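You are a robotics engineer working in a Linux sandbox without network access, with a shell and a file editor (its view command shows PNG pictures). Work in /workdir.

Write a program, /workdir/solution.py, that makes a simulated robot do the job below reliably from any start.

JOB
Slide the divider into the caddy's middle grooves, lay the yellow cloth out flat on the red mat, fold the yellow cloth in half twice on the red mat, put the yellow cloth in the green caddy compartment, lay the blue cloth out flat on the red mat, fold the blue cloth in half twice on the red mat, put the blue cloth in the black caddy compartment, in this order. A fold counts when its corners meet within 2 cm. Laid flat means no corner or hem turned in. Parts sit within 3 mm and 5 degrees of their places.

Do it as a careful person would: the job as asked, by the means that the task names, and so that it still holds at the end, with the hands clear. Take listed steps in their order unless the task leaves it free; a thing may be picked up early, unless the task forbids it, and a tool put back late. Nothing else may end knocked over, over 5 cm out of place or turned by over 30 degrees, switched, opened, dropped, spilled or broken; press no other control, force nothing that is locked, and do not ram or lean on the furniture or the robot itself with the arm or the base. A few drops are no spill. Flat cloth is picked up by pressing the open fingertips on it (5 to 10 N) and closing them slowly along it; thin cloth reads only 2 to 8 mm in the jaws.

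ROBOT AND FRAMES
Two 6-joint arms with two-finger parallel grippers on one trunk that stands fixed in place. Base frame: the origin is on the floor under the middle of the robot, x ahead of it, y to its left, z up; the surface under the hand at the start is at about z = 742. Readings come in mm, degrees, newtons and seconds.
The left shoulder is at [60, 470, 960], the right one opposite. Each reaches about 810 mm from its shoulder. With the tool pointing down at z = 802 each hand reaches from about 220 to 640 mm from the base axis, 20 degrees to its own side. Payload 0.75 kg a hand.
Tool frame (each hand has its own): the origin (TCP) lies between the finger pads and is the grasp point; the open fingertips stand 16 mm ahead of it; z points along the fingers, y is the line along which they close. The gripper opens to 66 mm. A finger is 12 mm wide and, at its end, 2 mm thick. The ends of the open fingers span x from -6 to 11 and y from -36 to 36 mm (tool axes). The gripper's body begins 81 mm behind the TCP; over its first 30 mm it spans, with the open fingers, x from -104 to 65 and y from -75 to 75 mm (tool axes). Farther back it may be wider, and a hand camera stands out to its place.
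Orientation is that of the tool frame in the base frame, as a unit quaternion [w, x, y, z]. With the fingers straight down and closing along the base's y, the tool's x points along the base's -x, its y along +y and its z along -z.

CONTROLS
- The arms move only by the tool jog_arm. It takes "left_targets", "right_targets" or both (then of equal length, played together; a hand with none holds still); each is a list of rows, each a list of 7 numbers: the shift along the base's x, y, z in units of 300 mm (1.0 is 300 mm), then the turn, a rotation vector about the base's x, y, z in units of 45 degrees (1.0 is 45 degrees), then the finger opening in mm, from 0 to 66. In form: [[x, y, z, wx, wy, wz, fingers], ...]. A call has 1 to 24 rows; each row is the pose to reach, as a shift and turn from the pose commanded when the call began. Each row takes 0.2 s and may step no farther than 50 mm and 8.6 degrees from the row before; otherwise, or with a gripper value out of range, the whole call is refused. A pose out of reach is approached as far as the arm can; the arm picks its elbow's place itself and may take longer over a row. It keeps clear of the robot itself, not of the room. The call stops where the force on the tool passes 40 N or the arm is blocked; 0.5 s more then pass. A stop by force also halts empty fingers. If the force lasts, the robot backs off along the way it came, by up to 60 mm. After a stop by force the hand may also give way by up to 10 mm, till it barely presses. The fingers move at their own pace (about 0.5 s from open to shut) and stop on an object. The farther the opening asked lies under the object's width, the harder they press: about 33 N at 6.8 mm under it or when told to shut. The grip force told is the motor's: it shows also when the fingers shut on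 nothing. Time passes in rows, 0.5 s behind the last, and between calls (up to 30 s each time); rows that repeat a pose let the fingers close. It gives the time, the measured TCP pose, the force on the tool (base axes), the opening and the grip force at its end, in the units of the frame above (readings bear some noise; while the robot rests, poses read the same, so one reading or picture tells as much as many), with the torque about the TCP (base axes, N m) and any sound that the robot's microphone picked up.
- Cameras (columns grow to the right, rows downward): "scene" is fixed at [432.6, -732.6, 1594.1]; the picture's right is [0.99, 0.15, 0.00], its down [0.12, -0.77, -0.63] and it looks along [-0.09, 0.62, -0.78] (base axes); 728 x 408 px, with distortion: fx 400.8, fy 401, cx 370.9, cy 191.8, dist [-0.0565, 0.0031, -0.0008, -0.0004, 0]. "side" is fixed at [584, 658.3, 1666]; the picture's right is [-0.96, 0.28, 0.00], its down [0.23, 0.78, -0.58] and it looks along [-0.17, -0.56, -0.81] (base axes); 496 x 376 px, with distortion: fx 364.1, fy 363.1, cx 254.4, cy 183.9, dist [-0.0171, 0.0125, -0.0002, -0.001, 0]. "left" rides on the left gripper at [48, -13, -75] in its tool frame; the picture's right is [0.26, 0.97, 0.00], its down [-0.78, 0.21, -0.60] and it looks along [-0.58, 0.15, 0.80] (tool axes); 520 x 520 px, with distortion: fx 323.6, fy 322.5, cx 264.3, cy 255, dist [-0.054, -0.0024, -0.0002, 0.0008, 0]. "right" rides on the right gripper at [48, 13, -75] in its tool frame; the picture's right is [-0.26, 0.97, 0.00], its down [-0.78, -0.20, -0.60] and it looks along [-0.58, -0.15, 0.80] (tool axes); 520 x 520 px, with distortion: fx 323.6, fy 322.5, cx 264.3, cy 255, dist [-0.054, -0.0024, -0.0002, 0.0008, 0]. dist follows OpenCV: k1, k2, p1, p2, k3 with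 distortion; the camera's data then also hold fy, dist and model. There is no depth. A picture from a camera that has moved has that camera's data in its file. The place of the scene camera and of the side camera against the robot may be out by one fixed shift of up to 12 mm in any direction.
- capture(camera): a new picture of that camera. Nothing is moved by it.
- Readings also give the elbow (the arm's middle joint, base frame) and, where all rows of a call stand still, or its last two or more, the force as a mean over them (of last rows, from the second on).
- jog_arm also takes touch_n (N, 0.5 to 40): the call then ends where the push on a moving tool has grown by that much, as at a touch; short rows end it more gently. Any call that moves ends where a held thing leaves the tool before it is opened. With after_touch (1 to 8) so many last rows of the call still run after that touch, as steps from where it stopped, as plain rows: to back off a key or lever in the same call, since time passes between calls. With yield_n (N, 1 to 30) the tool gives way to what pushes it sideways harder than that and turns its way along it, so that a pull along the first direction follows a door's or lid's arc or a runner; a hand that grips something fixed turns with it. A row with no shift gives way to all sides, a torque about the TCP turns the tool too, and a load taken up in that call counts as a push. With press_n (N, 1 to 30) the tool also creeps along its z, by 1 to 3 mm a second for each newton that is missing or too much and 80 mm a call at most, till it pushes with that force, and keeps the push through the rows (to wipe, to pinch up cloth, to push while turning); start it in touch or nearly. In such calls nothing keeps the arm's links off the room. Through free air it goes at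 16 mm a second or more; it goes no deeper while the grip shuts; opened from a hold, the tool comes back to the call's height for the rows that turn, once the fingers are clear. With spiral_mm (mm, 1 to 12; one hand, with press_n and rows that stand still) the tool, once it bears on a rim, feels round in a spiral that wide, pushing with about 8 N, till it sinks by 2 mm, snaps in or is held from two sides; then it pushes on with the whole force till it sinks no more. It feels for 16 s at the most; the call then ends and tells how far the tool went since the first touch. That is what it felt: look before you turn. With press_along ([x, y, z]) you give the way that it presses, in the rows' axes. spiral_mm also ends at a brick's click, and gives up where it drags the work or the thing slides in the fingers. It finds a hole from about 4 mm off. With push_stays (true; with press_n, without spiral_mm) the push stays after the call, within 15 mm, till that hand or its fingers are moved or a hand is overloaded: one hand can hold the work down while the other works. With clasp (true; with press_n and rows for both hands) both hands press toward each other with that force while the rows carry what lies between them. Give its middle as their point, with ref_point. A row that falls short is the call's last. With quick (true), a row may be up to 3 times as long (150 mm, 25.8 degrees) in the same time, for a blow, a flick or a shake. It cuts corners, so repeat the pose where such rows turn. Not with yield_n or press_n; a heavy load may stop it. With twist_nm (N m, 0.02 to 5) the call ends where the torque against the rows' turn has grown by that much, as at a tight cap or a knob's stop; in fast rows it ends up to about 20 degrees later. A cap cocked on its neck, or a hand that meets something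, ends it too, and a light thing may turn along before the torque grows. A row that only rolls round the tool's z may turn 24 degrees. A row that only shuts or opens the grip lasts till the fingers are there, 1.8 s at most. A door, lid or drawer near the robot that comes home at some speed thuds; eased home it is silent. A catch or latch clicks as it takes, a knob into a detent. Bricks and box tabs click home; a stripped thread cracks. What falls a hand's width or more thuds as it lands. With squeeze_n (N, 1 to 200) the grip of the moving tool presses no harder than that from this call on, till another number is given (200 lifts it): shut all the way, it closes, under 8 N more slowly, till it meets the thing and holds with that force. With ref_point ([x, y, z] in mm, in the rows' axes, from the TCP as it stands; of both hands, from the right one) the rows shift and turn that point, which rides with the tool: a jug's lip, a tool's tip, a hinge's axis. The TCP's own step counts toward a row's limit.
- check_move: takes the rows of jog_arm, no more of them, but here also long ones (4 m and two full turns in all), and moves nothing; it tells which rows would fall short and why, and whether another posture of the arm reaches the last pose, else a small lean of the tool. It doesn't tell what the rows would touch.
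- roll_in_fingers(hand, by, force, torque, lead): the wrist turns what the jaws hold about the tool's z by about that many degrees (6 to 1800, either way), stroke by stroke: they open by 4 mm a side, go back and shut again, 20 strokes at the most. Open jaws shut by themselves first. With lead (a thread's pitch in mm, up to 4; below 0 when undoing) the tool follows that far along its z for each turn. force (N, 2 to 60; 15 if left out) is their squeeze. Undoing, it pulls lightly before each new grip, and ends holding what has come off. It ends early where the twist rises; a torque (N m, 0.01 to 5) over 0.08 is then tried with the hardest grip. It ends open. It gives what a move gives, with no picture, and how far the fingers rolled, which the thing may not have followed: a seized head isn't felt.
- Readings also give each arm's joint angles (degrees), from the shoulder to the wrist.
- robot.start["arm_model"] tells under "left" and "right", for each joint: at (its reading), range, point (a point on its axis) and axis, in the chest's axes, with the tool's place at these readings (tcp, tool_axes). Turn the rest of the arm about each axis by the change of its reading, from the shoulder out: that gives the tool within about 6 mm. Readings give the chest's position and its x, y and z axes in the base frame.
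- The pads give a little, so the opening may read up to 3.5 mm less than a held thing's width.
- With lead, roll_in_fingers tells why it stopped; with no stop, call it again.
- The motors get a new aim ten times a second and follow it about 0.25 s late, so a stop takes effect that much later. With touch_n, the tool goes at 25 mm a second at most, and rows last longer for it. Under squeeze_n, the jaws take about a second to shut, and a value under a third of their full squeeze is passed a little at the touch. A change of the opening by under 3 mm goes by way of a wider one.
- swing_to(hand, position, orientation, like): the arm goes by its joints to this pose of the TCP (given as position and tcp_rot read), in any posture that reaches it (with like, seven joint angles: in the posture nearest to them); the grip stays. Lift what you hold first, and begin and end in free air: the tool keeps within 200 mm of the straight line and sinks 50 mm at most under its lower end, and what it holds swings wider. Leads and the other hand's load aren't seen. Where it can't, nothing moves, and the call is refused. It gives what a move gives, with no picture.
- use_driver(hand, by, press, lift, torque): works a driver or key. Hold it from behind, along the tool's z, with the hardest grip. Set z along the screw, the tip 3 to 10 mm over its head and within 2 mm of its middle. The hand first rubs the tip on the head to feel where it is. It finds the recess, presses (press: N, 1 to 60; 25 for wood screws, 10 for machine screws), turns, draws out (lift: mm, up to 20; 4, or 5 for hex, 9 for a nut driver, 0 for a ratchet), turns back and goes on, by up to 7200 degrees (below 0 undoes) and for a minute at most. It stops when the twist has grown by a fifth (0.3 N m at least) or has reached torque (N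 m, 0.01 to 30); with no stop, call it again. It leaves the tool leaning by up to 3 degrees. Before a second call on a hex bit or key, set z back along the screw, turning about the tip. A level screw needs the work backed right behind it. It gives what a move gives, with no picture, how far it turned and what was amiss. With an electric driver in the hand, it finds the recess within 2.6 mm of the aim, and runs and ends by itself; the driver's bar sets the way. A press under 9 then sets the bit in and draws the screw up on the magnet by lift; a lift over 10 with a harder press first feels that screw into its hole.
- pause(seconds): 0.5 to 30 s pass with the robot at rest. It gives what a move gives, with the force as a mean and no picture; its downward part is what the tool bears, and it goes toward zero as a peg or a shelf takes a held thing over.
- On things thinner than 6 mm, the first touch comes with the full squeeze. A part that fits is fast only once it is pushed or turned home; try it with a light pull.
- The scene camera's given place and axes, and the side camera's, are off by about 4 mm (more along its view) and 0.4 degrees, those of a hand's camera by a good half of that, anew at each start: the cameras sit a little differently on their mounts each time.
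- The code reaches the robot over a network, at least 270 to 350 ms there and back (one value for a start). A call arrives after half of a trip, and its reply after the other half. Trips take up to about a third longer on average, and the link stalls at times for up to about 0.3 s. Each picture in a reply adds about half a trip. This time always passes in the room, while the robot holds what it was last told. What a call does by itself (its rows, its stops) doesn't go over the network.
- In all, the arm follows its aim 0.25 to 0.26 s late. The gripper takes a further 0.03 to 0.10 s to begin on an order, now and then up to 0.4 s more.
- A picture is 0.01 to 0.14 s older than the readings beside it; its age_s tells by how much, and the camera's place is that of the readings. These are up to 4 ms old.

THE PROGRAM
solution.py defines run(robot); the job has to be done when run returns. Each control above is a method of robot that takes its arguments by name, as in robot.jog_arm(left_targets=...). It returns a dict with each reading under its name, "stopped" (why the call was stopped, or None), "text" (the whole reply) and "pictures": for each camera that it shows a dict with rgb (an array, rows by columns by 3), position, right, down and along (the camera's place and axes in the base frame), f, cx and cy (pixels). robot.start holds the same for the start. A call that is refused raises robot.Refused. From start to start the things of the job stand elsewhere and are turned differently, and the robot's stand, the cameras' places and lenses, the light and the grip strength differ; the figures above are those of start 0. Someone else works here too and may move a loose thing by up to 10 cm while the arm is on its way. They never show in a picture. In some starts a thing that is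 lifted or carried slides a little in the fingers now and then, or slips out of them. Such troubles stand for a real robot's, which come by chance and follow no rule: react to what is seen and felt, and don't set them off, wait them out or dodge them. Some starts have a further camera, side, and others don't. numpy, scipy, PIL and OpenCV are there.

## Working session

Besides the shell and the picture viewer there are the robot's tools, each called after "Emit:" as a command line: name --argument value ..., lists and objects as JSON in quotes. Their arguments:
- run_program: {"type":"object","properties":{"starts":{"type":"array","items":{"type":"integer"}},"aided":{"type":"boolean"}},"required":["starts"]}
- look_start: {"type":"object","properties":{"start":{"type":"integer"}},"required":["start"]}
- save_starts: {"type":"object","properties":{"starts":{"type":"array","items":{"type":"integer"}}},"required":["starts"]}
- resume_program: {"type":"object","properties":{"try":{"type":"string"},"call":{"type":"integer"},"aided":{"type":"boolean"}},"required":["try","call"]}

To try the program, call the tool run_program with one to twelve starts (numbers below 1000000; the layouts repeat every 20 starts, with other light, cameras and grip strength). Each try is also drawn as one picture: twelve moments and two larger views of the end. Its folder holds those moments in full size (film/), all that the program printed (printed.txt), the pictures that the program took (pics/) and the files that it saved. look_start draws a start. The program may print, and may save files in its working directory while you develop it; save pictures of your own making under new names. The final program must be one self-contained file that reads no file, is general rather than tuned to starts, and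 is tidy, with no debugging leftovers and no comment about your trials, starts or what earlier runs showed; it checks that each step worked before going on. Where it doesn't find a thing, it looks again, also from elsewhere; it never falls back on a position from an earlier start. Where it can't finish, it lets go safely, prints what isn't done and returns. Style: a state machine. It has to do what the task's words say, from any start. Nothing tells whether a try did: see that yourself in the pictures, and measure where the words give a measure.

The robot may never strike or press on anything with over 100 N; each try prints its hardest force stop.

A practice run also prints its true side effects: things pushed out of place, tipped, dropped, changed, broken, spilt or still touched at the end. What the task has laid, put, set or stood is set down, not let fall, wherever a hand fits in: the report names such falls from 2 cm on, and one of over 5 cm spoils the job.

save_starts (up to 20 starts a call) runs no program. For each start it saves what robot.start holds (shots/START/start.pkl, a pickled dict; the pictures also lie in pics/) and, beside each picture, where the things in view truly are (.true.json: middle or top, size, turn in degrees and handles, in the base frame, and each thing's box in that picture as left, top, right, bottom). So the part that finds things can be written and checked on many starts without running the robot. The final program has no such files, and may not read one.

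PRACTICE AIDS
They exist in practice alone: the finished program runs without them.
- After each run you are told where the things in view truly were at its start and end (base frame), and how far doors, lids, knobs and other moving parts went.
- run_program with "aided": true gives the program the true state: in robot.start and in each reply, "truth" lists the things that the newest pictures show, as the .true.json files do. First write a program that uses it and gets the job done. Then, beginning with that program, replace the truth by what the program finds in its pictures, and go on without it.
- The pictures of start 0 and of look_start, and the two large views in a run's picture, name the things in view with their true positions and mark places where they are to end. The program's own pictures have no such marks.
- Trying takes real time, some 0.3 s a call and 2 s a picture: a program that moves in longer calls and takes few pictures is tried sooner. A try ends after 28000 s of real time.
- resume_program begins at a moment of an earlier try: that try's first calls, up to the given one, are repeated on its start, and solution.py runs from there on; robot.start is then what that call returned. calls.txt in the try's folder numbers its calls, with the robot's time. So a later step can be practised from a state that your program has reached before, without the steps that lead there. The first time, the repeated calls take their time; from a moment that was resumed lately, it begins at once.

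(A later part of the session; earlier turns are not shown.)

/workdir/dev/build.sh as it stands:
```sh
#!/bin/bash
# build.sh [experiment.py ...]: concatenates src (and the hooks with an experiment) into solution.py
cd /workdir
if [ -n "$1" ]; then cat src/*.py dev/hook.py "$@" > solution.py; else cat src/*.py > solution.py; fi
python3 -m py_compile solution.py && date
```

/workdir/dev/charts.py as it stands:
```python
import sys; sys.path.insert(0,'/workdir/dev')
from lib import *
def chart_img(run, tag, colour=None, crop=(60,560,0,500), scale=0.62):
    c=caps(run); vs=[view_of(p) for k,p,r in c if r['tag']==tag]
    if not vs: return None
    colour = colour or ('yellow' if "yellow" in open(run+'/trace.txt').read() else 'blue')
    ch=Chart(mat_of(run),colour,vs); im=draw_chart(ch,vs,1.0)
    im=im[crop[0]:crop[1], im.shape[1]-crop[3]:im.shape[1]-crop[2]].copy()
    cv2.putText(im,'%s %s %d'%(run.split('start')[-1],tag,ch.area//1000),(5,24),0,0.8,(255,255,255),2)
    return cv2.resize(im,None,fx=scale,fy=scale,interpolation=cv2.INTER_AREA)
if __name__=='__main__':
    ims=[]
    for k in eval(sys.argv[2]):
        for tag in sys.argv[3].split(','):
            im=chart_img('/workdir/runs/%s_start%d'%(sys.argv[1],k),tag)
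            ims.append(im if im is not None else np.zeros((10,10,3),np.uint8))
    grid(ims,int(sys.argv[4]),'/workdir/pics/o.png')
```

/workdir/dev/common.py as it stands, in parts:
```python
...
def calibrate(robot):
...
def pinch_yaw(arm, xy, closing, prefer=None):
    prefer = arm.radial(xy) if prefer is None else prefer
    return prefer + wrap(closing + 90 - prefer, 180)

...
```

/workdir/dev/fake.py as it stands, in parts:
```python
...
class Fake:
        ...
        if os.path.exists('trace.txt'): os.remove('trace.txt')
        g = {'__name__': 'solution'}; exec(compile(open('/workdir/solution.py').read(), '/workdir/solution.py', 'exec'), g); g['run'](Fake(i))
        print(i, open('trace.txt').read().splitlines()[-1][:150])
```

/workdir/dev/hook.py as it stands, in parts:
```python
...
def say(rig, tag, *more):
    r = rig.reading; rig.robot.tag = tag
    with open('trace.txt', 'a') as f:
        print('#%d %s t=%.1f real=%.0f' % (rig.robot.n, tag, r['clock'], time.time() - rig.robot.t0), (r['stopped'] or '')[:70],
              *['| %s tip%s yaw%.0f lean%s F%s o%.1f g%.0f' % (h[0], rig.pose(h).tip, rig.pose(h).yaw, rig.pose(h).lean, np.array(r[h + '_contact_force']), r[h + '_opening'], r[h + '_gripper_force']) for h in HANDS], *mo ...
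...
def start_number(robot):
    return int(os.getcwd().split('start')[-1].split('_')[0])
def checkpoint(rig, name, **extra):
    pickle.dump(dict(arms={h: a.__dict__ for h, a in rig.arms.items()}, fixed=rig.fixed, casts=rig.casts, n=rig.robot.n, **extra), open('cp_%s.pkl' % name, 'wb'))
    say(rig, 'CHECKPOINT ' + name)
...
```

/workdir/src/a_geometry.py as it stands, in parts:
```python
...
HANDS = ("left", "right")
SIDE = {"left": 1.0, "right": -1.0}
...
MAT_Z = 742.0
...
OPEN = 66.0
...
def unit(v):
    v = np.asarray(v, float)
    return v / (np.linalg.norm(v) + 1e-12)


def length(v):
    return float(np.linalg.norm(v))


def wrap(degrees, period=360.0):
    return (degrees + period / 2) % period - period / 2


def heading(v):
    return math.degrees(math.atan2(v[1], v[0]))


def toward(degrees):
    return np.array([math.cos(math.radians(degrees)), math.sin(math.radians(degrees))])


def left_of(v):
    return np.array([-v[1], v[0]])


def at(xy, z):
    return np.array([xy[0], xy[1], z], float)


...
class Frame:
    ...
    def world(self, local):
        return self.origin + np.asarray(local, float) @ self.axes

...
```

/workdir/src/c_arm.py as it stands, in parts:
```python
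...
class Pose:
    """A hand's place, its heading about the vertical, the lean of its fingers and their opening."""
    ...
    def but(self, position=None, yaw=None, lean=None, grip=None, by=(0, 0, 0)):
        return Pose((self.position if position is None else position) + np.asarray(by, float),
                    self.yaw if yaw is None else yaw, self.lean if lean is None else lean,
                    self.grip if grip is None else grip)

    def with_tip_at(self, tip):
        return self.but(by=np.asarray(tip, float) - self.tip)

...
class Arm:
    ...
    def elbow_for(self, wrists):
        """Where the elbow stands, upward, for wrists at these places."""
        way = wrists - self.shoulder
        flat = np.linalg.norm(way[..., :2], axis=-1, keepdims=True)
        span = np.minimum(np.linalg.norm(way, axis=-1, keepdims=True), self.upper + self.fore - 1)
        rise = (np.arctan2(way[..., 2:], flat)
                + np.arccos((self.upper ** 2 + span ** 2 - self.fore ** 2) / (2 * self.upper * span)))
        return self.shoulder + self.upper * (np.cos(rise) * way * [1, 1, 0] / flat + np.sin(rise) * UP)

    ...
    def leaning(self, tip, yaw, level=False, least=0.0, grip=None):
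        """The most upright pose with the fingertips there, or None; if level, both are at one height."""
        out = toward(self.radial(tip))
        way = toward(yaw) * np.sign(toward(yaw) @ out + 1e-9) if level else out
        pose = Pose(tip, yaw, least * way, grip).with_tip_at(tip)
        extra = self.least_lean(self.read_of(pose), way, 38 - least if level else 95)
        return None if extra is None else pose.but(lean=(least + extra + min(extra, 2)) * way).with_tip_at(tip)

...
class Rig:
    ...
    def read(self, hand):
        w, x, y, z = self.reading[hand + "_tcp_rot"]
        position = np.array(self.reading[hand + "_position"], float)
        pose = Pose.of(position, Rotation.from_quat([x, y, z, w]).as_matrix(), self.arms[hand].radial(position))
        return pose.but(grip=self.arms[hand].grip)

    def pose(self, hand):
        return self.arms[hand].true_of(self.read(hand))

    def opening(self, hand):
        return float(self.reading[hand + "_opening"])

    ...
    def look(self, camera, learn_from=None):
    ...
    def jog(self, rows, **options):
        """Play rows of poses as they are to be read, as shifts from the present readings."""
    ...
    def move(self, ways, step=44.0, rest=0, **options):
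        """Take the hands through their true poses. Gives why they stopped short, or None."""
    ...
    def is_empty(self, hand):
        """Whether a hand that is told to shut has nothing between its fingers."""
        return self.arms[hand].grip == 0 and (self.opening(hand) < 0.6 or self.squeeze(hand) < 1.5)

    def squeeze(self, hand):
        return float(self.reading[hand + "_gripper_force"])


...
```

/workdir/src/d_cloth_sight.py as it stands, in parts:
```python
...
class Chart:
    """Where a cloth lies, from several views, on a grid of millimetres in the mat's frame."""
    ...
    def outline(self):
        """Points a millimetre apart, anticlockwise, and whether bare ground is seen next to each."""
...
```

```bash
cd /workdir; python3 - <<'E'
s=open('src/c_arm.py').read()
s=s.replace("""        span = np.minimum(np.linalg.norm(way, axis=-1, keepdims=True), self.upper + self.fore - 1)""","""        span = np.clip(np.linalg.norm(way, axis=-1, keepdims=True), 50, self.upper + self.fore - 1)""")
open('src/c_arm.py','w').write(s)
E
cat > dev/cloth2.py <<'E'

L_SIDE = 295.0

def over_mat(rig, mat, hand, x=10, y=205, z=1025, yaw=127):
    s = SIDE[hand]
    return rig.arms[hand].leaning(at(mat.world([x, y * s]), z), mat.yaw - yaw * s, grip=OPEN)

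def survey(rig, mat, poses, tag, fixed=False):
    rig.move(poses); say(rig, tag)
    return [rig.look(h, mat) for h in poses] + ([rig.look(c) for c in rig.fixed] if fixed else [])

def hem_pinch(arm, corner, edge, op, turn_by=0.0, depth=12, margin=8):
    """edge 0 or 1: closing along that hem; 0.5 along the bisector"""
    half = math.radians(min(corner.angle, 170) / 2)
    if edge == 0.5:
        along = corner.inward; outer = corner.tip + along * min(10 / math.sin(half), 24)
    else:
        along = corner.edges[edge]; inside = left_of(along) * (1 - 2 * edge)
        outer = corner.tip + inside * depth + along * (margin + np.clip(depth / math.tan(2 * half), 0, 18))
    xy = outer + along * op / 2
    yaw = pinch_yaw(arm, xy, heading(along), arm.radial(xy) - np.clip(turn_by / 2, -70, 70))
    return arm.leaning(at(xy, MAT_Z + 1), yaw, level=True, grip=op)

def first_pinch(arm, corner, likes, op, turn_by):
    for e in likes(corner):
        p = hem_pinch(arm, corner, e, op, turn_by)
        if p is not None: return p

def longer_first(c):
    e = int(length(c.runs[1] - c.tip) > length(c.runs[0] - c.tip))
    return e, 1 - e, 0.5

def refine(rig, mat, colour, views, corners):
    found = Chart(mat, colour, views + [rig.look(h) for h in corners]).corners()
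    out = {}
    for h, c in corners.items():
        best = min(found, key=lambda f: length(f.tip - c.tip))
        out[h] = best if length(best.tip - c.tip) < 25 else c
    return out

def pinch(rig, poses, V, tag):
    rig.move({h: p.but(by=[0, 0, 18]) for h, p in poses.items()}, step=36)
    miss = {h: (p.tip - rig.pose(h).tip) * [1, 1, 0] for h, p in poses.items()}
    rig.move({h: p.but(by=[0, 0, 1] + 0.7 * miss[h]) for h, p in poses.items()}, step=12); say(rig, tag + ' down', *[p.tip for p in poses.values()])
    if V.get('pics'):
        for h in poses: rig.look(h)
    for wait in (6, 1, 1):
        rig.jog({h: [rig.read(h)] * wait + [rig.read(h).but(grip=0)] * 2 for h in poses}, press_n=V['force'], squeeze_n=40); say(rig, tag + ' closed')
        if all(rig.opening(h) < 12 for h in poses): break
    spots = {h: rig.pose(h) for h in poses}
    weak = [h for h in poses if rig.squeeze(h) < 15 and not rig.is_empty(h)]
    if weak and V.get('tight'):
        rig.jog({h: [rig.read(h).but(grip=g) for g in (rig.opening(h) + 1.5, 0, 0)] for h in weak}); say(rig, tag + ' tightened')
    print(tag, *['%s%.1f/%.0f' % (h[0], rig.opening(h), rig.squeeze(h)) for h in poses], end='; ')
    return {h: p for h, p in spots.items() if not rig.is_empty(h)}

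def get(rig, mat, colour, views, corners, likes, op, V, tag, turn_by=0.0):
    poses = {h: first_pinch(rig.arms[h], c, likes, op, turn_by) for h, c in corners.items()}
    if None in poses.values(): say(rig, 'unreachable', poses); print('unreachable', end='; '); return {}
    rig.move({h: p.but(by=[0, 0, 125]) for h, p in poses.items()}); say(rig, tag + ' hover')
    corners = refine(rig, mat, colour, views, corners)
    poses = {h: first_pinch(rig.arms[h], c, likes, op, turn_by) or poses[h] for h, c in corners.items()}
    return pinch(rig, poses, V, tag)

def draw_out(rig, mat, colour, spot, yaw):
    L = rig.arms['left']
    S, E = mat.world([50, -110 - mat.origin[1]]), np.array([290, mat.origin[1] + 320])
    xy = spot.tip[:2]; y0 = spot.yaw - L.radial(xy); y1 = np.clip(yaw - L.radial(E), -160, 160)
    P = lambda p, z, f: Pose(at(p, z), L.radial(p) + y0 + f * (y1 - y0), grip=0)
    way = [P(xy, 950, 0.3), P((xy + S) / 2, 1150, 0.8), P(S, 1150, 1)]
    way += [P(S + (E - S) * f, z, 1) for f, z in ((0.12, 1090), (0.45, 920), (0.72, 800), (0.95, 770))] + [P(E + unit(S - E) * 0, 765, 1)]
    s = rig.move({'left': way}, step=40); say(rig, 'laid1', s)

def two_hand_lay(rig, mat, finals, span, drop, x_end, y_mid, travel, tag):
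    now = {h: rig.pose(h) for h in HANDS}
    a, b = now['left'].tip[:2], now['right'].tip[:2]
    centre, head, gap = (a + b) / 2, heading(a - b), length(a - b); goal = mat.yaw + 90
    spot = lambda f: np.array([x_end - travel * (1 - f), y_mid])
    top = MAT_Z + drop + 30
    def ways(stations):
        out = {h: [] for h in HANDS}
        for c, z, f, d in stations:
            for h in HANDS:
                tip = at(c + SIDE[h] * d / 2 * toward(head + f * wrap(goal - head)), z)
                radial = rig.arms[h].radial(tip)
                y0 = wrap(now[h].yaw - rig.arms[h].radial(now[h].tip)); y1 = np.clip(finals[h] - radial, -165, 165)
                out[h].append(Pose(tip, radial + y0 + f * (y1 - y0), grip=0).with_tip_at(tip))
        return out
    s = rig.move(ways([(centre, MAT_Z + 110, 0.1, min(gap, span) - 10), ((centre + spot(0)) / 2, top, 0.75, span - 12), (spot(0), top, 1, span - 10)]), step=40, rest=2); say(rig, tag + ' hanging', s)
    for c in rig.fixed: rig.look(c)
    s = rig.move(ways([(spot(f), MAT_Z + z, 1, span - 6) for f, z in ((0.15, drop * 0.9), (0.5, drop * 0.42), (0.8, 35), (1, 12))]), step=34); say(rig, tag + ' laid', s)

def release(rig, hands, V, tag):
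    down = {h: rig.pose(h).with_tip_at(at(rig.pose(h).tip, MAT_Z + 4)).but(grip=0) for h in hands}
    rig.move({h: [p, p.but(grip=V['op'] + 14), p.but(grip=V['op'] + 14), p.but(by=[0, 0, 70], grip=V['op'] + 14)] for h, p in down.items()}, step=36); say(rig, tag + ' left')
    if V.get('pics'):
        for h in hands: rig.look(h)

def best_pair(chart):
    points, free = chart.outline()
    cs = [c for c in chart.corners() if c.doubt < 3]
    best = None
    for a in cs:
        for b in cs:
            if a is b: continue
            i, j = (np.linalg.norm(points - c.tip, axis=1).argmin() for c in (a, b))
            part = np.roll(points, -i, axis=0)[:(j - i) % len(points) + 1]
            d = length(b.tip - a.tip)
            if not 220 < d < 315: continue
            bow = np.abs((part - a.tip) @ left_of(unit(b.tip - a.tip))).max()
            cost = a.doubt + b.doubt + bow / 12 + abs(d - L_SIDE) / 30
            if best is None or cost < best[0]: best = (cost, a, b)
    return best
E
cat > dev/e7.py <<'E'

def experiment(robot):
    k = start_number(robot) % 12
    colour = 'yellow' if k % 2 == 0 else 'blue'
    V = dict(op=[40, 32, 26][k // 2 % 3], force=7, flip=k // 6, tight=k // 2 % 2, pics=1)
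    rig, mat = calibrate(robot)
    L, R = rig.arms['left'], rig.arms['right']
    say(rig, 'variant', colour, V); print(colour, *V.values(), end=': ')
    checkpoint(rig, 'start', mat=mat.__dict__)
    for attempt in range(3):
        views = survey(rig, mat, {'left': over_mat(rig, mat, 'left', -70 if colour == 'yellow' else 110, 340, 1024, 90), 'right': over_mat(rig, mat, 'right', -30, 330, 1040, 90)}, 'S heap%d' % attempt, True)
        corner = min(Chart(mat, colour, views).corners(), key=lambda c: c.doubt - max(length(r - c.tip) for r in c.runs) / 80)
        turn_by = wrap(-70 - heading(corner.inward))
        held = get(rig, mat, colour, views, {'left': corner}, longer_first, 66, V, 'A', turn_by)
        if held: break
    else: return
    draw_out(rig, mat, colour, held['left'], held['left'].yaw + turn_by)
    anchor = rig.pose('left')
    for attempt in range(3):
        views = survey(rig, mat, {'right': over_mat(rig, mat, 'right', 0, 60, 1010, 90)}, 'S tail%d' % attempt, True)
        corner = min(Chart(mat, colour, views).corners(), key=lambda c: c.doubt - length(c.tip - anchor.tip[:2]) / 25)
        if attempt == 0:
            print('tail %.0f' % length(corner.tip - anchor.tip[:2]), end=' ')
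        got = get(rig, mat, colour, views, {'right': corner}, longer_first, V['op'], V, 'C')
        if got: break
    else: return
    chord = anchor.tip[:2] - got['right'].tip[:2]
    finals = {h: rig.pose(h).yaw + wrap(90 - heading(chord)) for h in HANDS}
    two_hand_lay(rig, mat, finals, length(chord), 250, 280, mat.origin[1] + 40, -330, 'L1')
    release(rig, ['left'], V, 'L1')
    anchor = rig.pose('right')
    for attempt in range(3):
        views = survey(rig, mat, {'left': over_mat(rig, mat, 'left', 30, 120, 1010, 110)}, 'S apex%d' % attempt, True)
        corner = min(Chart(mat, colour, views).corners(), key=lambda c: c.doubt + max(abs(length(c.tip - anchor.tip[:2]) - 270) - 30, 0) / 20 - (c.tip[0] - 280) / 150)
        if attempt == 0: checkpoint(rig, 'apex', mat=mat.__dict__); print('apex %.0f' % length(corner.tip - anchor.tip[:2]), end=' ')
        turn_by = wrap(90 - heading(corner.tip - anchor.tip[:2]))
        got = get(rig, mat, colour, views, {'left': corner}, longer_first, V['op'], V, 'D', turn_by)
        if got: break
    else: return
    chord = got['left'].tip[:2] - anchor.tip[:2]
    finals = {'left': got['left'].yaw + wrap(90 - heading(chord)), 'right': anchor.yaw}
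    span = np.clip(length(chord), L_SIDE - 2 * (V['op'] + 8), L_SIDE - 24)
    if V['flip']: two_hand_lay(rig, mat, finals, span, 280, 285, mat.origin[1] / 2, -370, 'L2')
    else: two_hand_lay(rig, mat, finals, span, 280, 625, mat.origin[1] / 2, 340, 'L2')
    release(rig, HANDS, V, 'L2')
    for n in range(2):
        views = survey(rig, mat, {h: over_mat(rig, mat, h) for h in HANDS}, 'S after%d' % n)
        checkpoint(rig, 'after%d' % n, mat=mat.__dict__)
        chart = Chart(mat, colour, views); print('area', chart.area // 1000, end=' ')
        pair = best_pair(chart)
        if pair is None or n == 1: return
        _, a, b = pair
        corners = {'left': a, 'right': b} if a.tip[1] > b.tip[1] else {'left': b, 'right': a}
        chord = unit(corners['left'].tip - corners['right'].tip)
        across = lambda c: sorted((0, 1), key=lambda e: abs(c.edges[e] @ chord)) + [0.5]
        held = get(rig, mat, colour, views, corners, across, V['op'], V, 'P', wrap(90 - heading(chord)))
        if len(held) < 2: return
        chord = held['left'].tip[:2] - held['right'].tip[:2]
        two_hand_lay(rig, mat, {h: held[h].yaw + wrap(90 - heading(chord)) for h in HANDS}, length(chord), 265, 290, mat.origin[1] / 2, -350, 'L3')
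        release(rig, HANDS, V, 'L3')
E
dev/build.sh dev/common.py dev/cloth2.py dev/e7.py && python3 dev/fake.py 0 1 2>&1 | tail; cat /tmp/fake_start0/trace.txt | cut -c1-200 | tail -8
```

```text
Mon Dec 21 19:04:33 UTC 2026
yellow 40 7 0 0 1: A l1.3/30; tail 191 unreachable; unreachable; unreachable; 0 #42 unreachable t=36.9 real=7  | l tip[288.5 355.6 748.9] yaw78 lean[0. 0.] F[-0.1 -1.   0.3] o1.3 g30 | r tip[ 453.4  -21.8 1009.9] yaw90 lean[13.9 1
blue 40 7 0 0 1: A l1.3/30; tail 364 unreachable; unreachable; unreachable; 1 #44 unreachable t=44.6 real=7  | l tip[286.6 332.9 748.8] yaw-31 lean[0.1 0.1] F[ 0.3 -0.4 -0.7] o1.3 g30 | r tip[ 395.  -49. 1010.] yaw90 lean[4.3 5.
#28 A closed t=21.5 real=4  | l tip[469.2 353.6 743.9] yaw-4 lean[0. 0.] F[-0.1 -1.   0.3] o1.3 g30 | r tip[ 428.7 -292.9 1039. ] yaw90 lean[0.1 0.1] F[-0.7  0.7  0.1] o66.0 g30
#30 laid1 t=32.6 real=4  | l tip[288.5 355.6 748.9] yaw78 lean[0. 0.] F[-0.1 -1.   0.3] o1.3 g30 | r tip[ 428.7 -292.9 1039. ] yaw90 lean[0.1 0.1] F[-0.7  0.7  0.1] o66.0 g30 None
#31 S tail0 t=34.9 real=4  | l tip[288.5 355.6 748.9] yaw78 lean[0. 0.] F[-0.1 -1.   0.3] o1.3 g30 | r tip[ 453.4  -21.8 1009.9] yaw90 lean[13.9 15.8] F[-0.7  0.7  0.1] o66.0 g30
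#34 unreachable t=34.9 real=5  | l tip[288.5 355.6 748.9] yaw78 lean[0. 0.] F[-0.1 -1.   0.3] o1.3 g30 | r tip[ 453.4  -21.8 1009.9] yaw90 lean[13.9 15.8] F[-0.7  0.7  0.1] o66.0 g30 {'right': None}
#35 S tail1 t=35.9 real=5  | l tip[288.5 355.6 748.9] yaw78 lean[0. 0.] F[-0.1 -1.   0.3] o1.3 g30 | r tip[ 453.4  -21.8 1009.9] yaw90 lean[13.9 15.8] F[-0.7  0.7  0.1] o66.0 g30
#38 unreachable t=35.9 real=6  | l tip[288.5 355.6 748.9] yaw78 lean[0. 0.] F[-0.1 -1.   0.3] o1.3 g30 | r tip[ 453.4  -21.8 1009.9] yaw90 lean[13.9 15.8] F[-0.7  0.7  0.1] o66.0 g30 {'right': None}
#39 S tail2 t=36.9 real=6  | l tip[288.5 355.6 748.9] yaw78 lean[0. 0.] F[-0.1 -1.   0.3] o1.3 g30 | r tip[ 453.4  -21.8 1009.9] yaw90 lean[13.9 15.8] F[-0.7  0.7  0.1] o66.0 g30
#42 unreachable t=36.9 real=7  | l tip[288.5 355.6 748.9] yaw78 lean[0. 0.] F[-0.1 -1.   0.3] o1.3 g30 | r tip[ 453.4  -21.8 1009.9] yaw90 lean[13.9 15.8] F[-0.7  0.7  0.1] o66.0 g30 {'right': None}
```

```bash
cd /workdir; python3 - <<'E'
s=open('dev/fake.py').read()
s=s.replace("g); g['run'](Fake(i))","""g)
        if os.environ.get('SQUARE'):
            def init(c, mat, colour, views, z=0):
                c.mat = mat; c.mask = np.zeros(c.HIGH - c.LOW, bool); x0, x1, y0, y1 = eval(os.environ['SQUARE']); c.mask[x0 - c.LOW[0]:x1 - c.LOW[0], y0 - c.LOW[1]:y1 - c.LOW[1]] = 1; c.bare = ~c.mask; c.area = c.mask.sum()
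            g['Chart'].__init__ = init
        g['run'](Fake(i))""")
open('dev/fake.py','w').write(s)
E
SQUARE="-140,155,-150,145" python3 dev/fake.py 0 7 2>&1 | tail; cat /tmp/fake_start7/trace.txt | cut -c1-220 | tail -22
```

```text
yellow 40 7 0 0 1: A l1.3/30; tail 567 C r1.3/30; apex 336 unreachable; unreachable; unreachable; 0 #59 unreachable t=61.4 real=3  | l tip[ 482.1  157.6 1010. ] yaw-110 lean[ 0. -0.] F[-0.1 -1.   0.3] o66.0 g30 | r tip[ 280.6 -187.2  753.9] yaw-34 le
blue 40 7 1 1 1: A l1.3/30; tail 536 C r1.3/30; apex 275 unreachable; unreachable; unreachable; 7 #59 unreachable t=61.2 real=2  | l tip[ 426.   123.7 1009.7] yaw-110 lean[0. 0.] F[ 0.3 -0.1 -0.2] o66.0 g30 | r tip[ 279.5 -204.1  754.2] yaw-29 lean
#17 calibrated t=11.2 real=1  | l tip[ 282.4  206.4 1065. ] yaw-62 lean[-0.   0.1] F[ 0.3 -0.1 -0.2] o66.0 g30 | r tip[ 287.  -197.  1064.3] yaw62 lean[-0.7  0. ] F[-0.1 -0.1 -0.1] o66.0 g30 [394.4   4.4] [-4.3 -0.7  0. 
#17 variant t=11.2 real=1  | l tip[ 282.4  206.4 1065. ] yaw-62 lean[-0.   0.1] F[ 0.3 -0.1 -0.2] o66.0 g30 | r tip[ 287.  -197.  1064.3] yaw62 lean[-0.7  0. ] F[-0.1 -0.1 -0.1] o66.0 g30 blue {'op': 40, 'force': 7, 'fli
#17 CHECKPOINT start t=11.2 real=1  | l tip[ 282.4  206.4 1065. ] yaw-62 lean[-0.   0.1] F[ 0.3 -0.1 -0.2] o66.0 g30 | r tip[ 287.  -197.  1064.3] yaw62 lean[-0.7  0. ] F[-0.1 -0.1 -0.1] o66.0 g30
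#18 S heap0 t=13.5 real=1  | l tip[ 506.2  344.7 1023.9] yaw-90 lean[0. 0.] F[ 0.3 -0.1 -0.2] o66.0 g30 | r tip[ 363.7 -324.8 1040. ] yaw90 lean[ 0. -0.] F[-0.1 -0.1 -0.1] o66.0 g30
#23 A hover t=16.9 real=1  | l tip[ 295.1 -136.1  868.1] yaw-90 lean[ -0. -23.] F[ 0.3 -0.1 -0.2] o66.0 g30 | r tip[ 368.7 -326.5 1039.3] yaw90 lean[0.2 0.1] F[-0.1 -0.1 -0.1] o66.0 g30
#26 A down t=19.6 real=1  | l tip[ 294.9 -134.6  744.1] yaw-90 lean[ -0. -23.] F[ 0.3 -0.1 -0.2] o66.0 g30 | r tip[ 368.7 -326.5 1039.3] yaw90 lean[0.2 0.1] F[-0.1 -0.1 -0.1] o66.0 g30 [ 294.7 -134.   743. ]
#28 A closed t=22.1 real=1  | l tip[ 294.9 -134.6  744.1] yaw-90 lean[ -0. -23.] F[ 0.3 -0.1 -0.2] o1.3 g30 | r tip[ 368.7 -326.5 1039.3] yaw90 lean[0.2 0.1] F[-0.1 -0.1 -0.1] o66.0 g30
#31 laid1 t=34.6 real=1  | l tip[292.8 324.3 748.9] yaw-192 lean[0. 0.] F[ 0.3 -0.1 -0.2] o1.3 g30 | r tip[ 368.7 -326.5 1039.3] yaw90 lean[0.2 0.1] F[-0.1 -0.1 -0.1] o66.0 g30 None
#32 S tail0 t=36.9 real=1  | l tip[292.8 324.3 748.9] yaw-192 lean[0. 0.] F[ 0.3 -0.1 -0.2] o1.3 g30 | r tip[ 394.5  -53.8 1010.3] yaw90 lean[ 0.1 -0. ] F[-0.1 -0.1 -0.1] o66.0 g30
#36 C hover t=40.4 real=2  | l tip[292.8 324.3 748.9] yaw-192 lean[0. 0.] F[ 0.3 -0.1 -0.2] o1.3 g30 | r tip[ 538.1 -116.6  868.3] yaw0 lean[1.7 1.2] F[-0.1 -0.1 -0.1] o40.0 g30
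#39 C down t=43.1 real=2  | l tip[292.8 324.3 748.9] yaw-192 lean[0. 0.] F[ 0.3 -0.1 -0.2] o1.3 g30 | r tip[ 537.  -117.9  744.1] yaw-0 lean[ 0. -0.] F[-0.1 -0.1 -0.1] o40.0 g30 [ 536.7 -118.3  743. ]
#41 C closed t=45.5 real=2  | l tip[292.8 324.3 748.9] yaw-192 lean[0. 0.] F[ 0.3 -0.1 -0.2] o1.3 g30 | r tip[ 537.  -117.9  744.1] yaw-0 lean[ 0. -0.] F[-0.1 -0.1 -0.1] o1.3 g30
#42 L1 hanging t=49.8 real=2  | l tip[ 612.   292.1 1021.7] yaw-183 lean[12.3 -4.3] F[ 0.3 -0.1 -0.2] o1.3 g30 | r tip[ 611.4 -201.9 1021.9] yaw-29 lean[18.2  8.4] F[-0.1 -0.1 -0.1] o1.3 g30 None
#45 L1 laid t=53.6 real=2  | l tip[280.5 294.3 753.9] yaw-204 lean[-0.  0.] F[ 0.3 -0.1 -0.2] o1.3 g30 | r tip[ 279.5 -204.1  754.2] yaw-29 lean[ 0. -0.] F[-0.1 -0.1 -0.1] o1.3 g30 None
#46 L1 left t=55.5 real=2  | l tip[280.8 294.6 815.9] yaw-204 lean[-0. -0.] F[ 0.3 -0.1 -0.2] o54.0 g30 | r tip[ 279.5 -204.1  754.2] yaw-29 lean[ 0. -0.] F[-0.1 -0.1 -0.1] o1.3 g30
#48 S apex0 t=59.1 real=2  | l tip[ 425.4  123.5 1010. ] yaw-110 lean[0. 0.] F[ 0.3 -0.1 -0.2] o66.0 g30 | r tip[ 279.5 -204.1  754.2] yaw-29 lean[ 0. -0.] F[-0.1 -0.1 -0.1] o1.3 g30
#51 CHECKPOINT apex t=59.1 real=2  | l tip[ 426.4  123.4 1009.7] yaw-110 lean[0. 0.] F[ 0.3 -0.1 -0.2] o66.0 g30 | r tip[ 279.5 -204.1  754.2] yaw-29 lean[ 0. -0.] F[-0.1 -0.1 -0.1] o1.3 g30
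#51 unreachable t=59.1 real=2  | l tip[ 426.4  123.4 1009.7] yaw-110 lean[0. 0.] F[ 0.3 -0.1 -0.2] o66.0 g30 | r tip[ 279.5 -204.1  754.2] yaw-29 lean[ 0. -0.] F[-0.1 -0.1 -0.1] o1.3 g30 {'left': None}
#52 S apex1 t=60.2 real=2  | l tip[ 425.4  123.6 1010. ] yaw-110 lean[0. 0.] F[ 0.3 -0.1 -0.2] o66.0 g30 | r tip[ 279.5 -204.1  754.2] yaw-29 lean[ 0. -0.] F[-0.1 -0.1 -0.1] o1.3 g30
#55 unreachable t=60.2 real=2  | l tip[ 426.1  123.6 1009.7] yaw-110 lean[0. 0.] F[ 0.3 -0.1 -0.2] o66.0 g30 | r tip[ 279.5 -204.1  754.2] yaw-29 lean[ 0. -0.] F[-0.1 -0.1 -0.1] o1.3 g30 {'left': None}
#56 S apex2 t=61.2 real=2  | l tip[ 425.4  123.7 1010. ] yaw-110 lean[0. 0.] F[ 0.3 -0.1 -0.2] o66.0 g30 | r tip[ 279.5 -204.1  754.2] yaw-29 lean[ 0. -0.] F[-0.1 -0.1 -0.1] o1.3 g30
#59 unreachable t=61.2 real=2  | l tip[ 426.   123.7 1009.7] yaw-110 lean[0. 0.] F[ 0.3 -0.1 -0.2] o66.0 g30 | r tip[ 279.5 -204.1  754.2] yaw-29 lean[ 0. -0.] F[-0.1 -0.1 -0.1] o1.3 g30 {'left': None}
```

```bash
cd /workdir; SQUARE="-180,115,-50,145" python3 dev/fake.py 1 7 2>&1 | tail -5; SQUARE="-150,60,-120,145" python3 dev/fake.py 1 7 2>&1 | tail -5
```

```text
blue 40 7 0 0 1: A l1.3/30; tail 431 C r1.3/30; apex 255 unreachable; unreachable; unreachable; 1 #59 unreachable t=61.0 real=3  | l tip[ 424.3  131.2 1009.3] yaw-110 lean[0.  0.1] F[ 0.3 -0.4 -0.7] o66.0 g30 | r tip[ 279.2 -149.3  754. ] yaw62 lea
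blue 40 7 1 1 1: A l1.3/30; tail 429 C r1.3/30; apex 253 D l1.3/30; area 57 P l1.3/30 r1.3/30; area 57 7 #85 CHECKPOINT after1 t=105.3 real=3  | l tip[ 405.7  209.1 1024.8] yaw-127 lean[ 0. -0.] F[ 0.3 -0.1 -0.2] o66.0 g30 | r tip[ 404.6 -199.2 1025.4] ya
blue 40 7 0 0 1: A l1.3/30; tail 470 C r1.3/30; apex 324 D l1.3/30; area 55 P l1.3/30 r1.3/30; area 55 1 #85 CHECKPOINT after1 t=103.1 real=3  | l tip[ 404.6  216.3 1024.8] yaw-127 lean[0.  0.1] F[ 0.3 -0.4 -0.7] o66.0 g30 | r tip[ 404.4 -194.1 1025. ] ya
blue 40 7 1 1 1: A l1.3/30; tail 472 C r1.3/30; apex 323 D l1.3/30; area 55 P l1.3/30 r1.3/30; area 55 7 #85 CHECKPOINT after1 t=104.5 real=3  | l tip[ 405.7  209.1 1024.8] yaw-127 lean[ 0. -0.] F[ 0.3 -0.1 -0.2] o66.0 g30 | r tip[ 404.6 -199.2 1025.4] ya
```

Emit:
run_program --starts '[0,1,2,3,4,5,6,7,8,9,10,11]' --aided true

```text
start 0: the program ran to its end; ended at 161 s after 86 calls; force stops 0; side effects: none; picture: runs/008_start0/film.png
truly, at the start (base frame, mm): divider middle [337.0, -197.0, 770.0], turned 7.0 degrees; yellow cloth middle [369.0, 370.0, 761.0]; red mat top [450.0, 50.0, 742.0], turned -90.0 degrees; green caddy compartment top [347.0, -355.0, 747.0], turned -90.0 degrees; blue cloth middle [588.0, 385.0, 757.0]; black caddy compartment top [563.0, -355.0, 747.0], turned -90.0 degrees; slotted rest middle [337.0, -197.0, 749.0], turned 7.0 degrees; wooden caddy middle [455.0, -355.0, 761.0], turned -90.0 degrees
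truly, at the end (base frame, mm): divider middle [337.0, -197.0, 770.0], turned 7.0 degrees; yellow cloth middle [398.0, 25.0, 748.0]; red mat top [450.0, 50.0, 742.0], turned -90.0 degrees; green caddy compartment top [347.0, -355.0, 747.0], turned -90.0 degrees; blue cloth middle [588.0, 385.0, 757.0]; black caddy compartment top [563.0, -355.0, 747.0], turned -90.0 degrees; slotted rest middle [337.0, -197.0, 749.0], turned 7.0 degrees; wooden caddy middle [455.0, -355.0, 761.0], turned -90.0 degrees
yellow 40 7 0 0 1: A l1.8/33; tail 370 C r2.3/6; apex 232 D l1.7/2; area 38 P l1.1/33 r2.2/4; area 55

start 1: the program ran to its end; ended at 130 s after 78 calls; force stops 0; side effects: none; picture: runs/008_start1/film.png
truly, at the start (base frame, mm): divider middle [334.0, -242.0, 770.0], turned 2.0 degrees; yellow cloth middle [319.0, 320.0, 761.0]; red mat top [400.0, 0.0, 742.0], turned -90.0 degrees; green caddy compartment top [297.0, -405.0, 747.0], turned -90.0 degrees; blue cloth middle [538.0, 335.0, 757.0]; black caddy compartment top [513.0, -405.0, 747.0], turned -90.0 degrees; slotted rest middle [334.0, -242.0, 749.0], turned 2.0 degrees
truly, at the end (base frame, mm): divider middle [334.0, -242.0, 770.0], turned 2.0 degrees; yellow cloth middle [309.0, 353.0, 759.0]; red mat top [400.0, 0.0, 742.0], turned -90.0 degrees; green caddy compartment top [297.0, -405.0, 747.0], turned -90.0 degrees; blue cloth middle [514.0, -11.0, 745.0]; black caddy compartment top [513.0, -405.0, 747.0], turned -90.0 degrees; slotted rest middle [334.0, -242.0, 749.0], turned 2.0 degrees; wooden caddy middle [405.0, -405.0, 761.0], turned -90.0 degrees
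blue 40 7 0 0 1: A l0.0/19; A l2.7/19; tail 314 C r4.2/3; apex 280 D l2.4/3; area 76 unreachable;

start 2: the program ran to its end; ended at 101 s after 63 calls; force stops 0; side effects: buffing cloth is still touched; picture: runs/008_start2/film.png
truly, at the start (base frame, mm): divider middle [328.0, -244.0, 770.0], turned 5.0 degrees; yellow cloth middle [319.0, 320.0, 761.0]; red mat top [400.0, 0.0, 742.0], turned -90.0 degrees; green caddy compartment top [297.0, -405.0, 747.0], turned -90.0 degrees; blue cloth middle [538.0, 335.0, 757.0]; black caddy compartment top [513.0, -405.0, 747.0], turned -90.0 degrees; slotted rest middle [328.0, -244.0, 749.0], turned 5.0 degrees; wooden caddy middle [405.0, -405.0, 761.0], turned -90.0 degrees
truly, at the end (base frame, mm): divider middle [328.0, -244.0, 770.0], turned 5.0 degrees; yellow cloth middle [352.0, 151.0, 749.0]; red mat top [400.0, 0.0, 742.0], turned -90.0 degrees; green caddy compartment top [297.0, -405.0, 747.0], turned -90.0 degrees; blue cloth middle [538.0, 335.0, 757.0]; black caddy compartment top [513.0, -405.0, 747.0], turned -90.0 degrees; slotted rest middle [328.0, -244.0, 749.0], turned 5.0 degrees; wooden caddy middle [405.0, -405.0, 761.0], turned -90.0 degrees
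yellow 32 7 0 1 1: A l1.6/32; tail 377 C r0.0/26; C r0.3/25; C r0.0/26;

start 3: the program ran to its end; ended at 151 s after 87 calls; force stops 0; side effects: dusting cloth is still touched; picture: runs/008_start3/film.png
truly, at the start (base frame, mm): divider middle [308.0, -247.0, 770.0], turned -6.0 degrees; yellow cloth middle [319.0, 320.0, 761.0]; red mat top [400.0, 0.0, 742.0], turned -90.0 degrees; green caddy compartment top [297.0, -405.0, 747.0], turned -90.0 degrees; blue cloth middle [538.0, 335.0, 757.0]; black caddy compartment top [513.0, -405.0, 747.0], turned -90.0 degrees; slotted rest middle [308.0, -247.0, 749.0], turned -6.0 degrees; wooden caddy middle [405.0, -405.0, 761.0], turned -90.0 degrees
truly, at the end (base frame, mm): divider middle [308.0, -247.0, 770.0], turned -6.0 degrees; yellow cloth middle [312.0, 349.0, 760.0]; red mat top [400.0, 0.0, 742.0], turned -90.0 degrees; green caddy compartment top [297.0, -405.0, 747.0], turned -90.0 degrees; blue cloth middle [492.0, -11.0, 746.0]; black caddy compartment top [513.0, -405.0, 747.0], turned -90.0 degrees; slotted rest middle [308.0, -247.0, 749.0], turned -6.0 degrees; wooden caddy middle [405.0, -405.0, 761.0], turned -90.0 degrees
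blue 32 7 0 1 1: A l2.6/32; tail 294 C r0.0/25; C r1.8/32; apex 272 D l2.1/32; area 75 P l0.0/25 r0.2/25;

start 4: the program ran to its end; ended at 108 s after 61 calls; force stops 0; side effects: buffing cloth is still touched; picture: runs/008_start4/film.png
truly, at the start (base frame, mm): divider middle [459.0, -195.0, 770.0], turned 5.0 degrees; yellow cloth middle [369.0, 370.0, 761.0]; red mat top [450.0, 50.0, 742.0], turned -90.0 degrees; green caddy compartment top [347.0, -355.0, 747.0], turned -90.0 degrees; blue cloth middle [588.0, 385.0, 757.0]; black caddy compartment top [563.0, -355.0, 747.0], turned -90.0 degrees; slotted rest middle [459.0, -195.0, 749.0], turned 5.0 degrees; wooden caddy middle [455.0, -355.0, 761.0], turned -90.0 degrees
truly, at the end (base frame, mm): divider middle [459.0, -195.0, 770.0], turned 5.0 degrees; yellow cloth middle [324.0, 233.0, 753.0]; red mat top [450.0, 50.0, 742.0], turned -90.0 degrees; green caddy compartment top [347.0, -355.0, 747.0], turned -90.0 degrees; blue cloth middle [588.0, 385.0, 757.0]; black caddy compartment top [563.0, -355.0, 747.0], turned -90.0 degrees; slotted rest middle [459.0, -195.0, 749.0], turned 5.0 degrees
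yellow 26 7 0 0 1: A l2.3/8; tail 315 C r0.0/12; C r0.7/0; C r0.0/2;

start 5: the program ran to its end; ended at 126 s after 62 calls; force stops 0; side effects: buffing cloth is still touched; dusting cloth is still touched; picture: runs/008_start5/film.png
truly, at the start (base frame, mm): divider middle [311.0, -255.0, 770.0], turned 1.0 degrees; yellow cloth middle [319.0, 320.0, 761.0]; red mat top [400.0, 0.0, 742.0], turned -90.0 degrees; green caddy compartment top [297.0, -405.0, 747.0], turned -90.0 degrees; blue cloth middle [538.0, 335.0, 757.0]; black caddy compartment top [513.0, -405.0, 747.0], turned -90.0 degrees; slotted rest middle [311.0, -255.0, 749.0], turned 1.0 degrees
truly, at the end (base frame, mm): divider middle [311.0, -255.0, 770.0], turned 1.0 degrees; yellow cloth middle [315.0, 358.0, 759.0]; red mat top [400.0, 0.0, 742.0], turned -90.0 degrees; green caddy compartment top [297.0, -405.0, 747.0], turned -90.0 degrees; blue cloth middle [362.0, 170.0, 750.0]; black caddy compartment top [513.0, -405.0, 747.0], turned -90.0 degrees; slotted rest middle [311.0, -255.0, 749.0], turned 1.0 degrees; wooden caddy middle [405.0, -405.0, 761.0], turned -90.0 degrees
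blue 26 7 0 0 1: A l3.8/3; tail 335 C r0.2/9; C r0.1/10; C r0.0/11;

start 6: the program ran to its end; ended at 194 s after 106 calls; force stops 0; side effects: none; picture: runs/008_start6/film.png
truly, at the start (base frame, mm): divider middle [385.0, -253.0, 770.0], turned 9.0 degrees; yellow cloth middle [319.0, 320.0, 761.0]; red mat top [400.0, 0.0, 742.0], turned -90.0 degrees; green caddy compartment top [297.0, -405.0, 747.0], turned -90.0 degrees; blue cloth middle [538.0, 335.0, 757.0]; black caddy compartment top [513.0, -405.0, 747.0], turned -90.0 degrees; slotted rest middle [385.0, -253.0, 749.0], turned 9.0 degrees; wooden caddy middle [405.0, -405.0, 761.0], turned -90.0 degrees
truly, at the end (base frame, mm): divider middle [385.0, -253.0, 770.0], turned 9.0 degrees; yellow cloth middle [419.0, 9.0, 743.0]; red mat top [400.0, 0.0, 742.0], turned -90.0 degrees; green caddy compartment top [297.0, -405.0, 747.0], turned -90.0 degrees; blue cloth middle [538.0, 335.0, 757.0]; black caddy compartment top [513.0, -405.0, 747.0], turned -90.0 degrees; slotted rest middle [385.0, -253.0, 749.0], turned 9.0 degrees; wooden caddy middle [405.0, -405.0, 761.0], turned -90.0 degrees
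yellow 40 7 1 1 1: A l7.1/19; tail 287 C r2.0/33; apex 274 D l0.0/2; D l1.3/0; D l1.6/33; area 77 P l1.2/33 r1.3/33; area 87

start 7: the program ran to its end; ended at 153 s after 87 calls; force stops 0; side effects: none; picture: runs/008_start7/film.png
truly, at the start (base frame, mm): divider middle [372.0, -252.0, 770.0], turned -2.0 degrees; yellow cloth middle [319.0, 320.0, 761.0]; red mat top [400.0, 0.0, 742.0], turned -90.0 degrees; green caddy compartment top [297.0, -405.0, 747.0], turned -90.0 degrees; blue cloth middle [538.0, 335.0, 757.0]; black caddy compartment top [513.0, -405.0, 747.0], turned -90.0 degrees; slotted rest middle [372.0, -252.0, 749.0], turned -2.0 degrees; wooden caddy middle [405.0, -405.0, 761.0], turned -90.0 degrees
truly, at the end (base frame, mm): divider middle [372.0, -252.0, 770.0], turned -2.0 degrees; yellow cloth middle [308.0, 358.0, 759.0]; red mat top [400.0, 0.0, 742.0], turned -90.0 degrees; green caddy compartment top [297.0, -405.0, 747.0], turned -90.0 degrees; blue cloth middle [395.0, 10.0, 744.0]; black caddy compartment top [513.0, -405.0, 747.0], turned -90.0 degrees; slotted rest middle [372.0, -252.0, 749.0], turned -2.0 degrees; wooden caddy middle [405.0, -405.0, 761.0], turned -90.0 degrees
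blue 40 7 1 1 1: A l2.6/18; tail 307 C r1.9/26; apex 253 D l1.7/24; area 67 P l1.9/25 r2.2/26; area 76

start 8: the program ran to its end; ended at 158 s after 86 calls; force stops 0; side effects: buffing cloth is still touched; picture: runs/008_start8/film.png
truly, at the start (base frame, mm): divider middle [326.0, -246.0, 770.0], turned -8.0 degrees; yellow cloth middle [319.0, 320.0, 761.0]; red mat top [400.0, 0.0, 742.0], turned -90.0 degrees; green caddy compartment top [297.0, -405.0, 747.0], turned -90.0 degrees; blue cloth middle [538.0, 335.0, 757.0]; black caddy compartment top [513.0, -405.0, 747.0], turned -90.0 degrees; slotted rest middle [326.0, -246.0, 749.0], turned -8.0 degrees; wooden caddy middle [405.0, -405.0, 761.0], turned -90.0 degrees
truly, at the end (base frame, mm): divider middle [326.0, -246.0, 770.0], turned -8.0 degrees; yellow cloth middle [402.0, 23.0, 744.0]; red mat top [400.0, 0.0, 742.0], turned -90.0 degrees; green caddy compartment top [297.0, -405.0, 747.0], turned -90.0 degrees; blue cloth middle [538.0, 335.0, 757.0]; black caddy compartment top [513.0, -405.0, 747.0], turned -90.0 degrees; slotted rest middle [326.0, -246.0, 749.0], turned -8.0 degrees; wooden caddy middle [405.0, -405.0, 761.0], turned -90.0 degrees
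yellow 32 7 1 0 1: A l2.7/6; tail 358 C r9.8/22; apex 264 D l0.0/17; D l6.4/8; area 78 P l7.2/3 r0.1/16;

start 9: the program ran to its end; ended at 178 s after 105 calls; force stops 0; side effects: dusting cloth is still touched; picture: runs/008_start9/film.png
truly, at the start (base frame, mm): divider middle [356.0, -261.0, 770.0], turned 1.0 degrees; yellow cloth middle [319.0, 320.0, 761.0]; red mat top [400.0, 0.0, 742.0], turned -90.0 degrees; green caddy compartment top [297.0, -405.0, 747.0], turned -90.0 degrees; blue cloth middle [538.0, 335.0, 757.0]; black caddy compartment top [513.0, -405.0, 747.0], turned -90.0 degrees; slotted rest middle [356.0, -261.0, 749.0], turned 1.0 degrees; wooden caddy middle [405.0, -405.0, 761.0], turned -90.0 degrees
truly, at the end (base frame, mm): divider middle [356.0, -261.0, 770.0], turned 1.0 degrees; yellow cloth middle [310.0, 350.0, 759.0]; red mat top [400.0, 0.0, 742.0], turned -90.0 degrees; green caddy compartment top [297.0, -405.0, 747.0], turned -90.0 degrees; blue cloth middle [397.0, 2.0, 745.0]; black caddy compartment top [513.0, -405.0, 747.0], turned -90.0 degrees; slotted rest middle [356.0, -261.0, 749.0], turned 1.0 degrees; wooden caddy middle [405.0, -405.0, 761.0], turned -90.0 degrees
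blue 32 7 1 0 1: A l2.6/14; tail 296 C r0.0/26; C r8.3/33; apex 252 D l0.1/26; D l0.1/26; D l1.6/33; area 73 P l1.0/2 r0.0/26;

start 10: the program ran to its end; ended at 111 s after 61 calls; force stops 0; side effects: buffing cloth is still touched; picture: runs/008_start10/film.png
truly, at the start (base frame, mm): divider middle [356.0, -254.0, 770.0], turned -8.0 degrees; yellow cloth middle [319.0, 320.0, 761.0]; red mat top [400.0, 0.0, 742.0], turned -90.0 degrees; green caddy compartment top [297.0, -405.0, 747.0], turned -90.0 degrees; blue cloth middle [538.0, 335.0, 757.0]; black caddy compartment top [513.0, -405.0, 747.0], turned -90.0 degrees; slotted rest middle [356.0, -254.0, 749.0], turned -8.0 degrees; wooden caddy middle [405.0, -405.0, 761.0], turned -90.0 degrees
truly, at the end (base frame, mm): divider middle [356.0, -254.0, 770.0], turned -8.0 degrees; yellow cloth middle [322.0, 189.0, 758.0]; red mat top [400.0, 0.0, 742.0], turned -90.0 degrees; green caddy compartment top [297.0, -405.0, 747.0], turned -90.0 degrees; blue cloth middle [538.0, 336.0, 757.0]; black caddy compartment top [513.0, -405.0, 747.0], turned -90.0 degrees; slotted rest middle [356.0, -254.0, 749.0], turned -8.0 degrees
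yellow 26 7 1 1 1: A l2.2/33; tail 299 C r0.2/12; C r0.0/10; C r0.1/14;

start 11: the program ran to its end; ended at 108 s after 62 calls; force stops 0; side effects: buffing cloth is still touched; dusting cloth is still touched; picture: runs/008_start11/film.png
truly, at the start (base frame, mm): divider middle [333.0, -190.0, 770.0], turned 1.0 degrees; yellow cloth middle [369.0, 370.0, 761.0]; red mat top [450.0, 50.0, 742.0], turned -90.0 degrees; green caddy compartment top [347.0, -355.0, 747.0], turned -90.0 degrees; blue cloth middle [588.0, 385.0, 757.0]; black caddy compartment top [563.0, -355.0, 747.0], turned -90.0 degrees; slotted rest middle [333.0, -190.0, 749.0], turned 1.0 degrees; wooden caddy middle [455.0, -355.0, 761.0], turned -90.0 degrees
truly, at the end (base frame, mm): divider middle [333.0, -190.0, 770.0], turned 1.0 degrees; yellow cloth middle [369.0, 373.0, 759.0]; red mat top [450.0, 50.0, 742.0], turned -90.0 degrees; green caddy compartment top [347.0, -355.0, 747.0], turned -90.0 degrees; blue cloth middle [335.0, 242.0, 754.0]; black caddy compartment top [563.0, -355.0, 747.0], turned -90.0 degrees; slotted rest middle [333.0, -190.0, 749.0], turned 1.0 degrees
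blue 26 7 1 1 1: A l2.7/28; tail 297 C r0.4/0; C r0.0/1; C r0.0/22;
```

```bash
cd /workdir; python3 dev/charts.py 008 "[0,1,3,6,7,8,9]" "S tail0,S apex0,S after0,S after1" 8; python3 -c "
import cv2; im=cv2.imread('/workdir/pics/o.png'); cv2.imwrite('/workdir/pics/o.png',cv2.resize(im,None,fx=0.8,fy=0.8,interpolation=cv2.INTER_AREA))"
```

```text
(no output)
```

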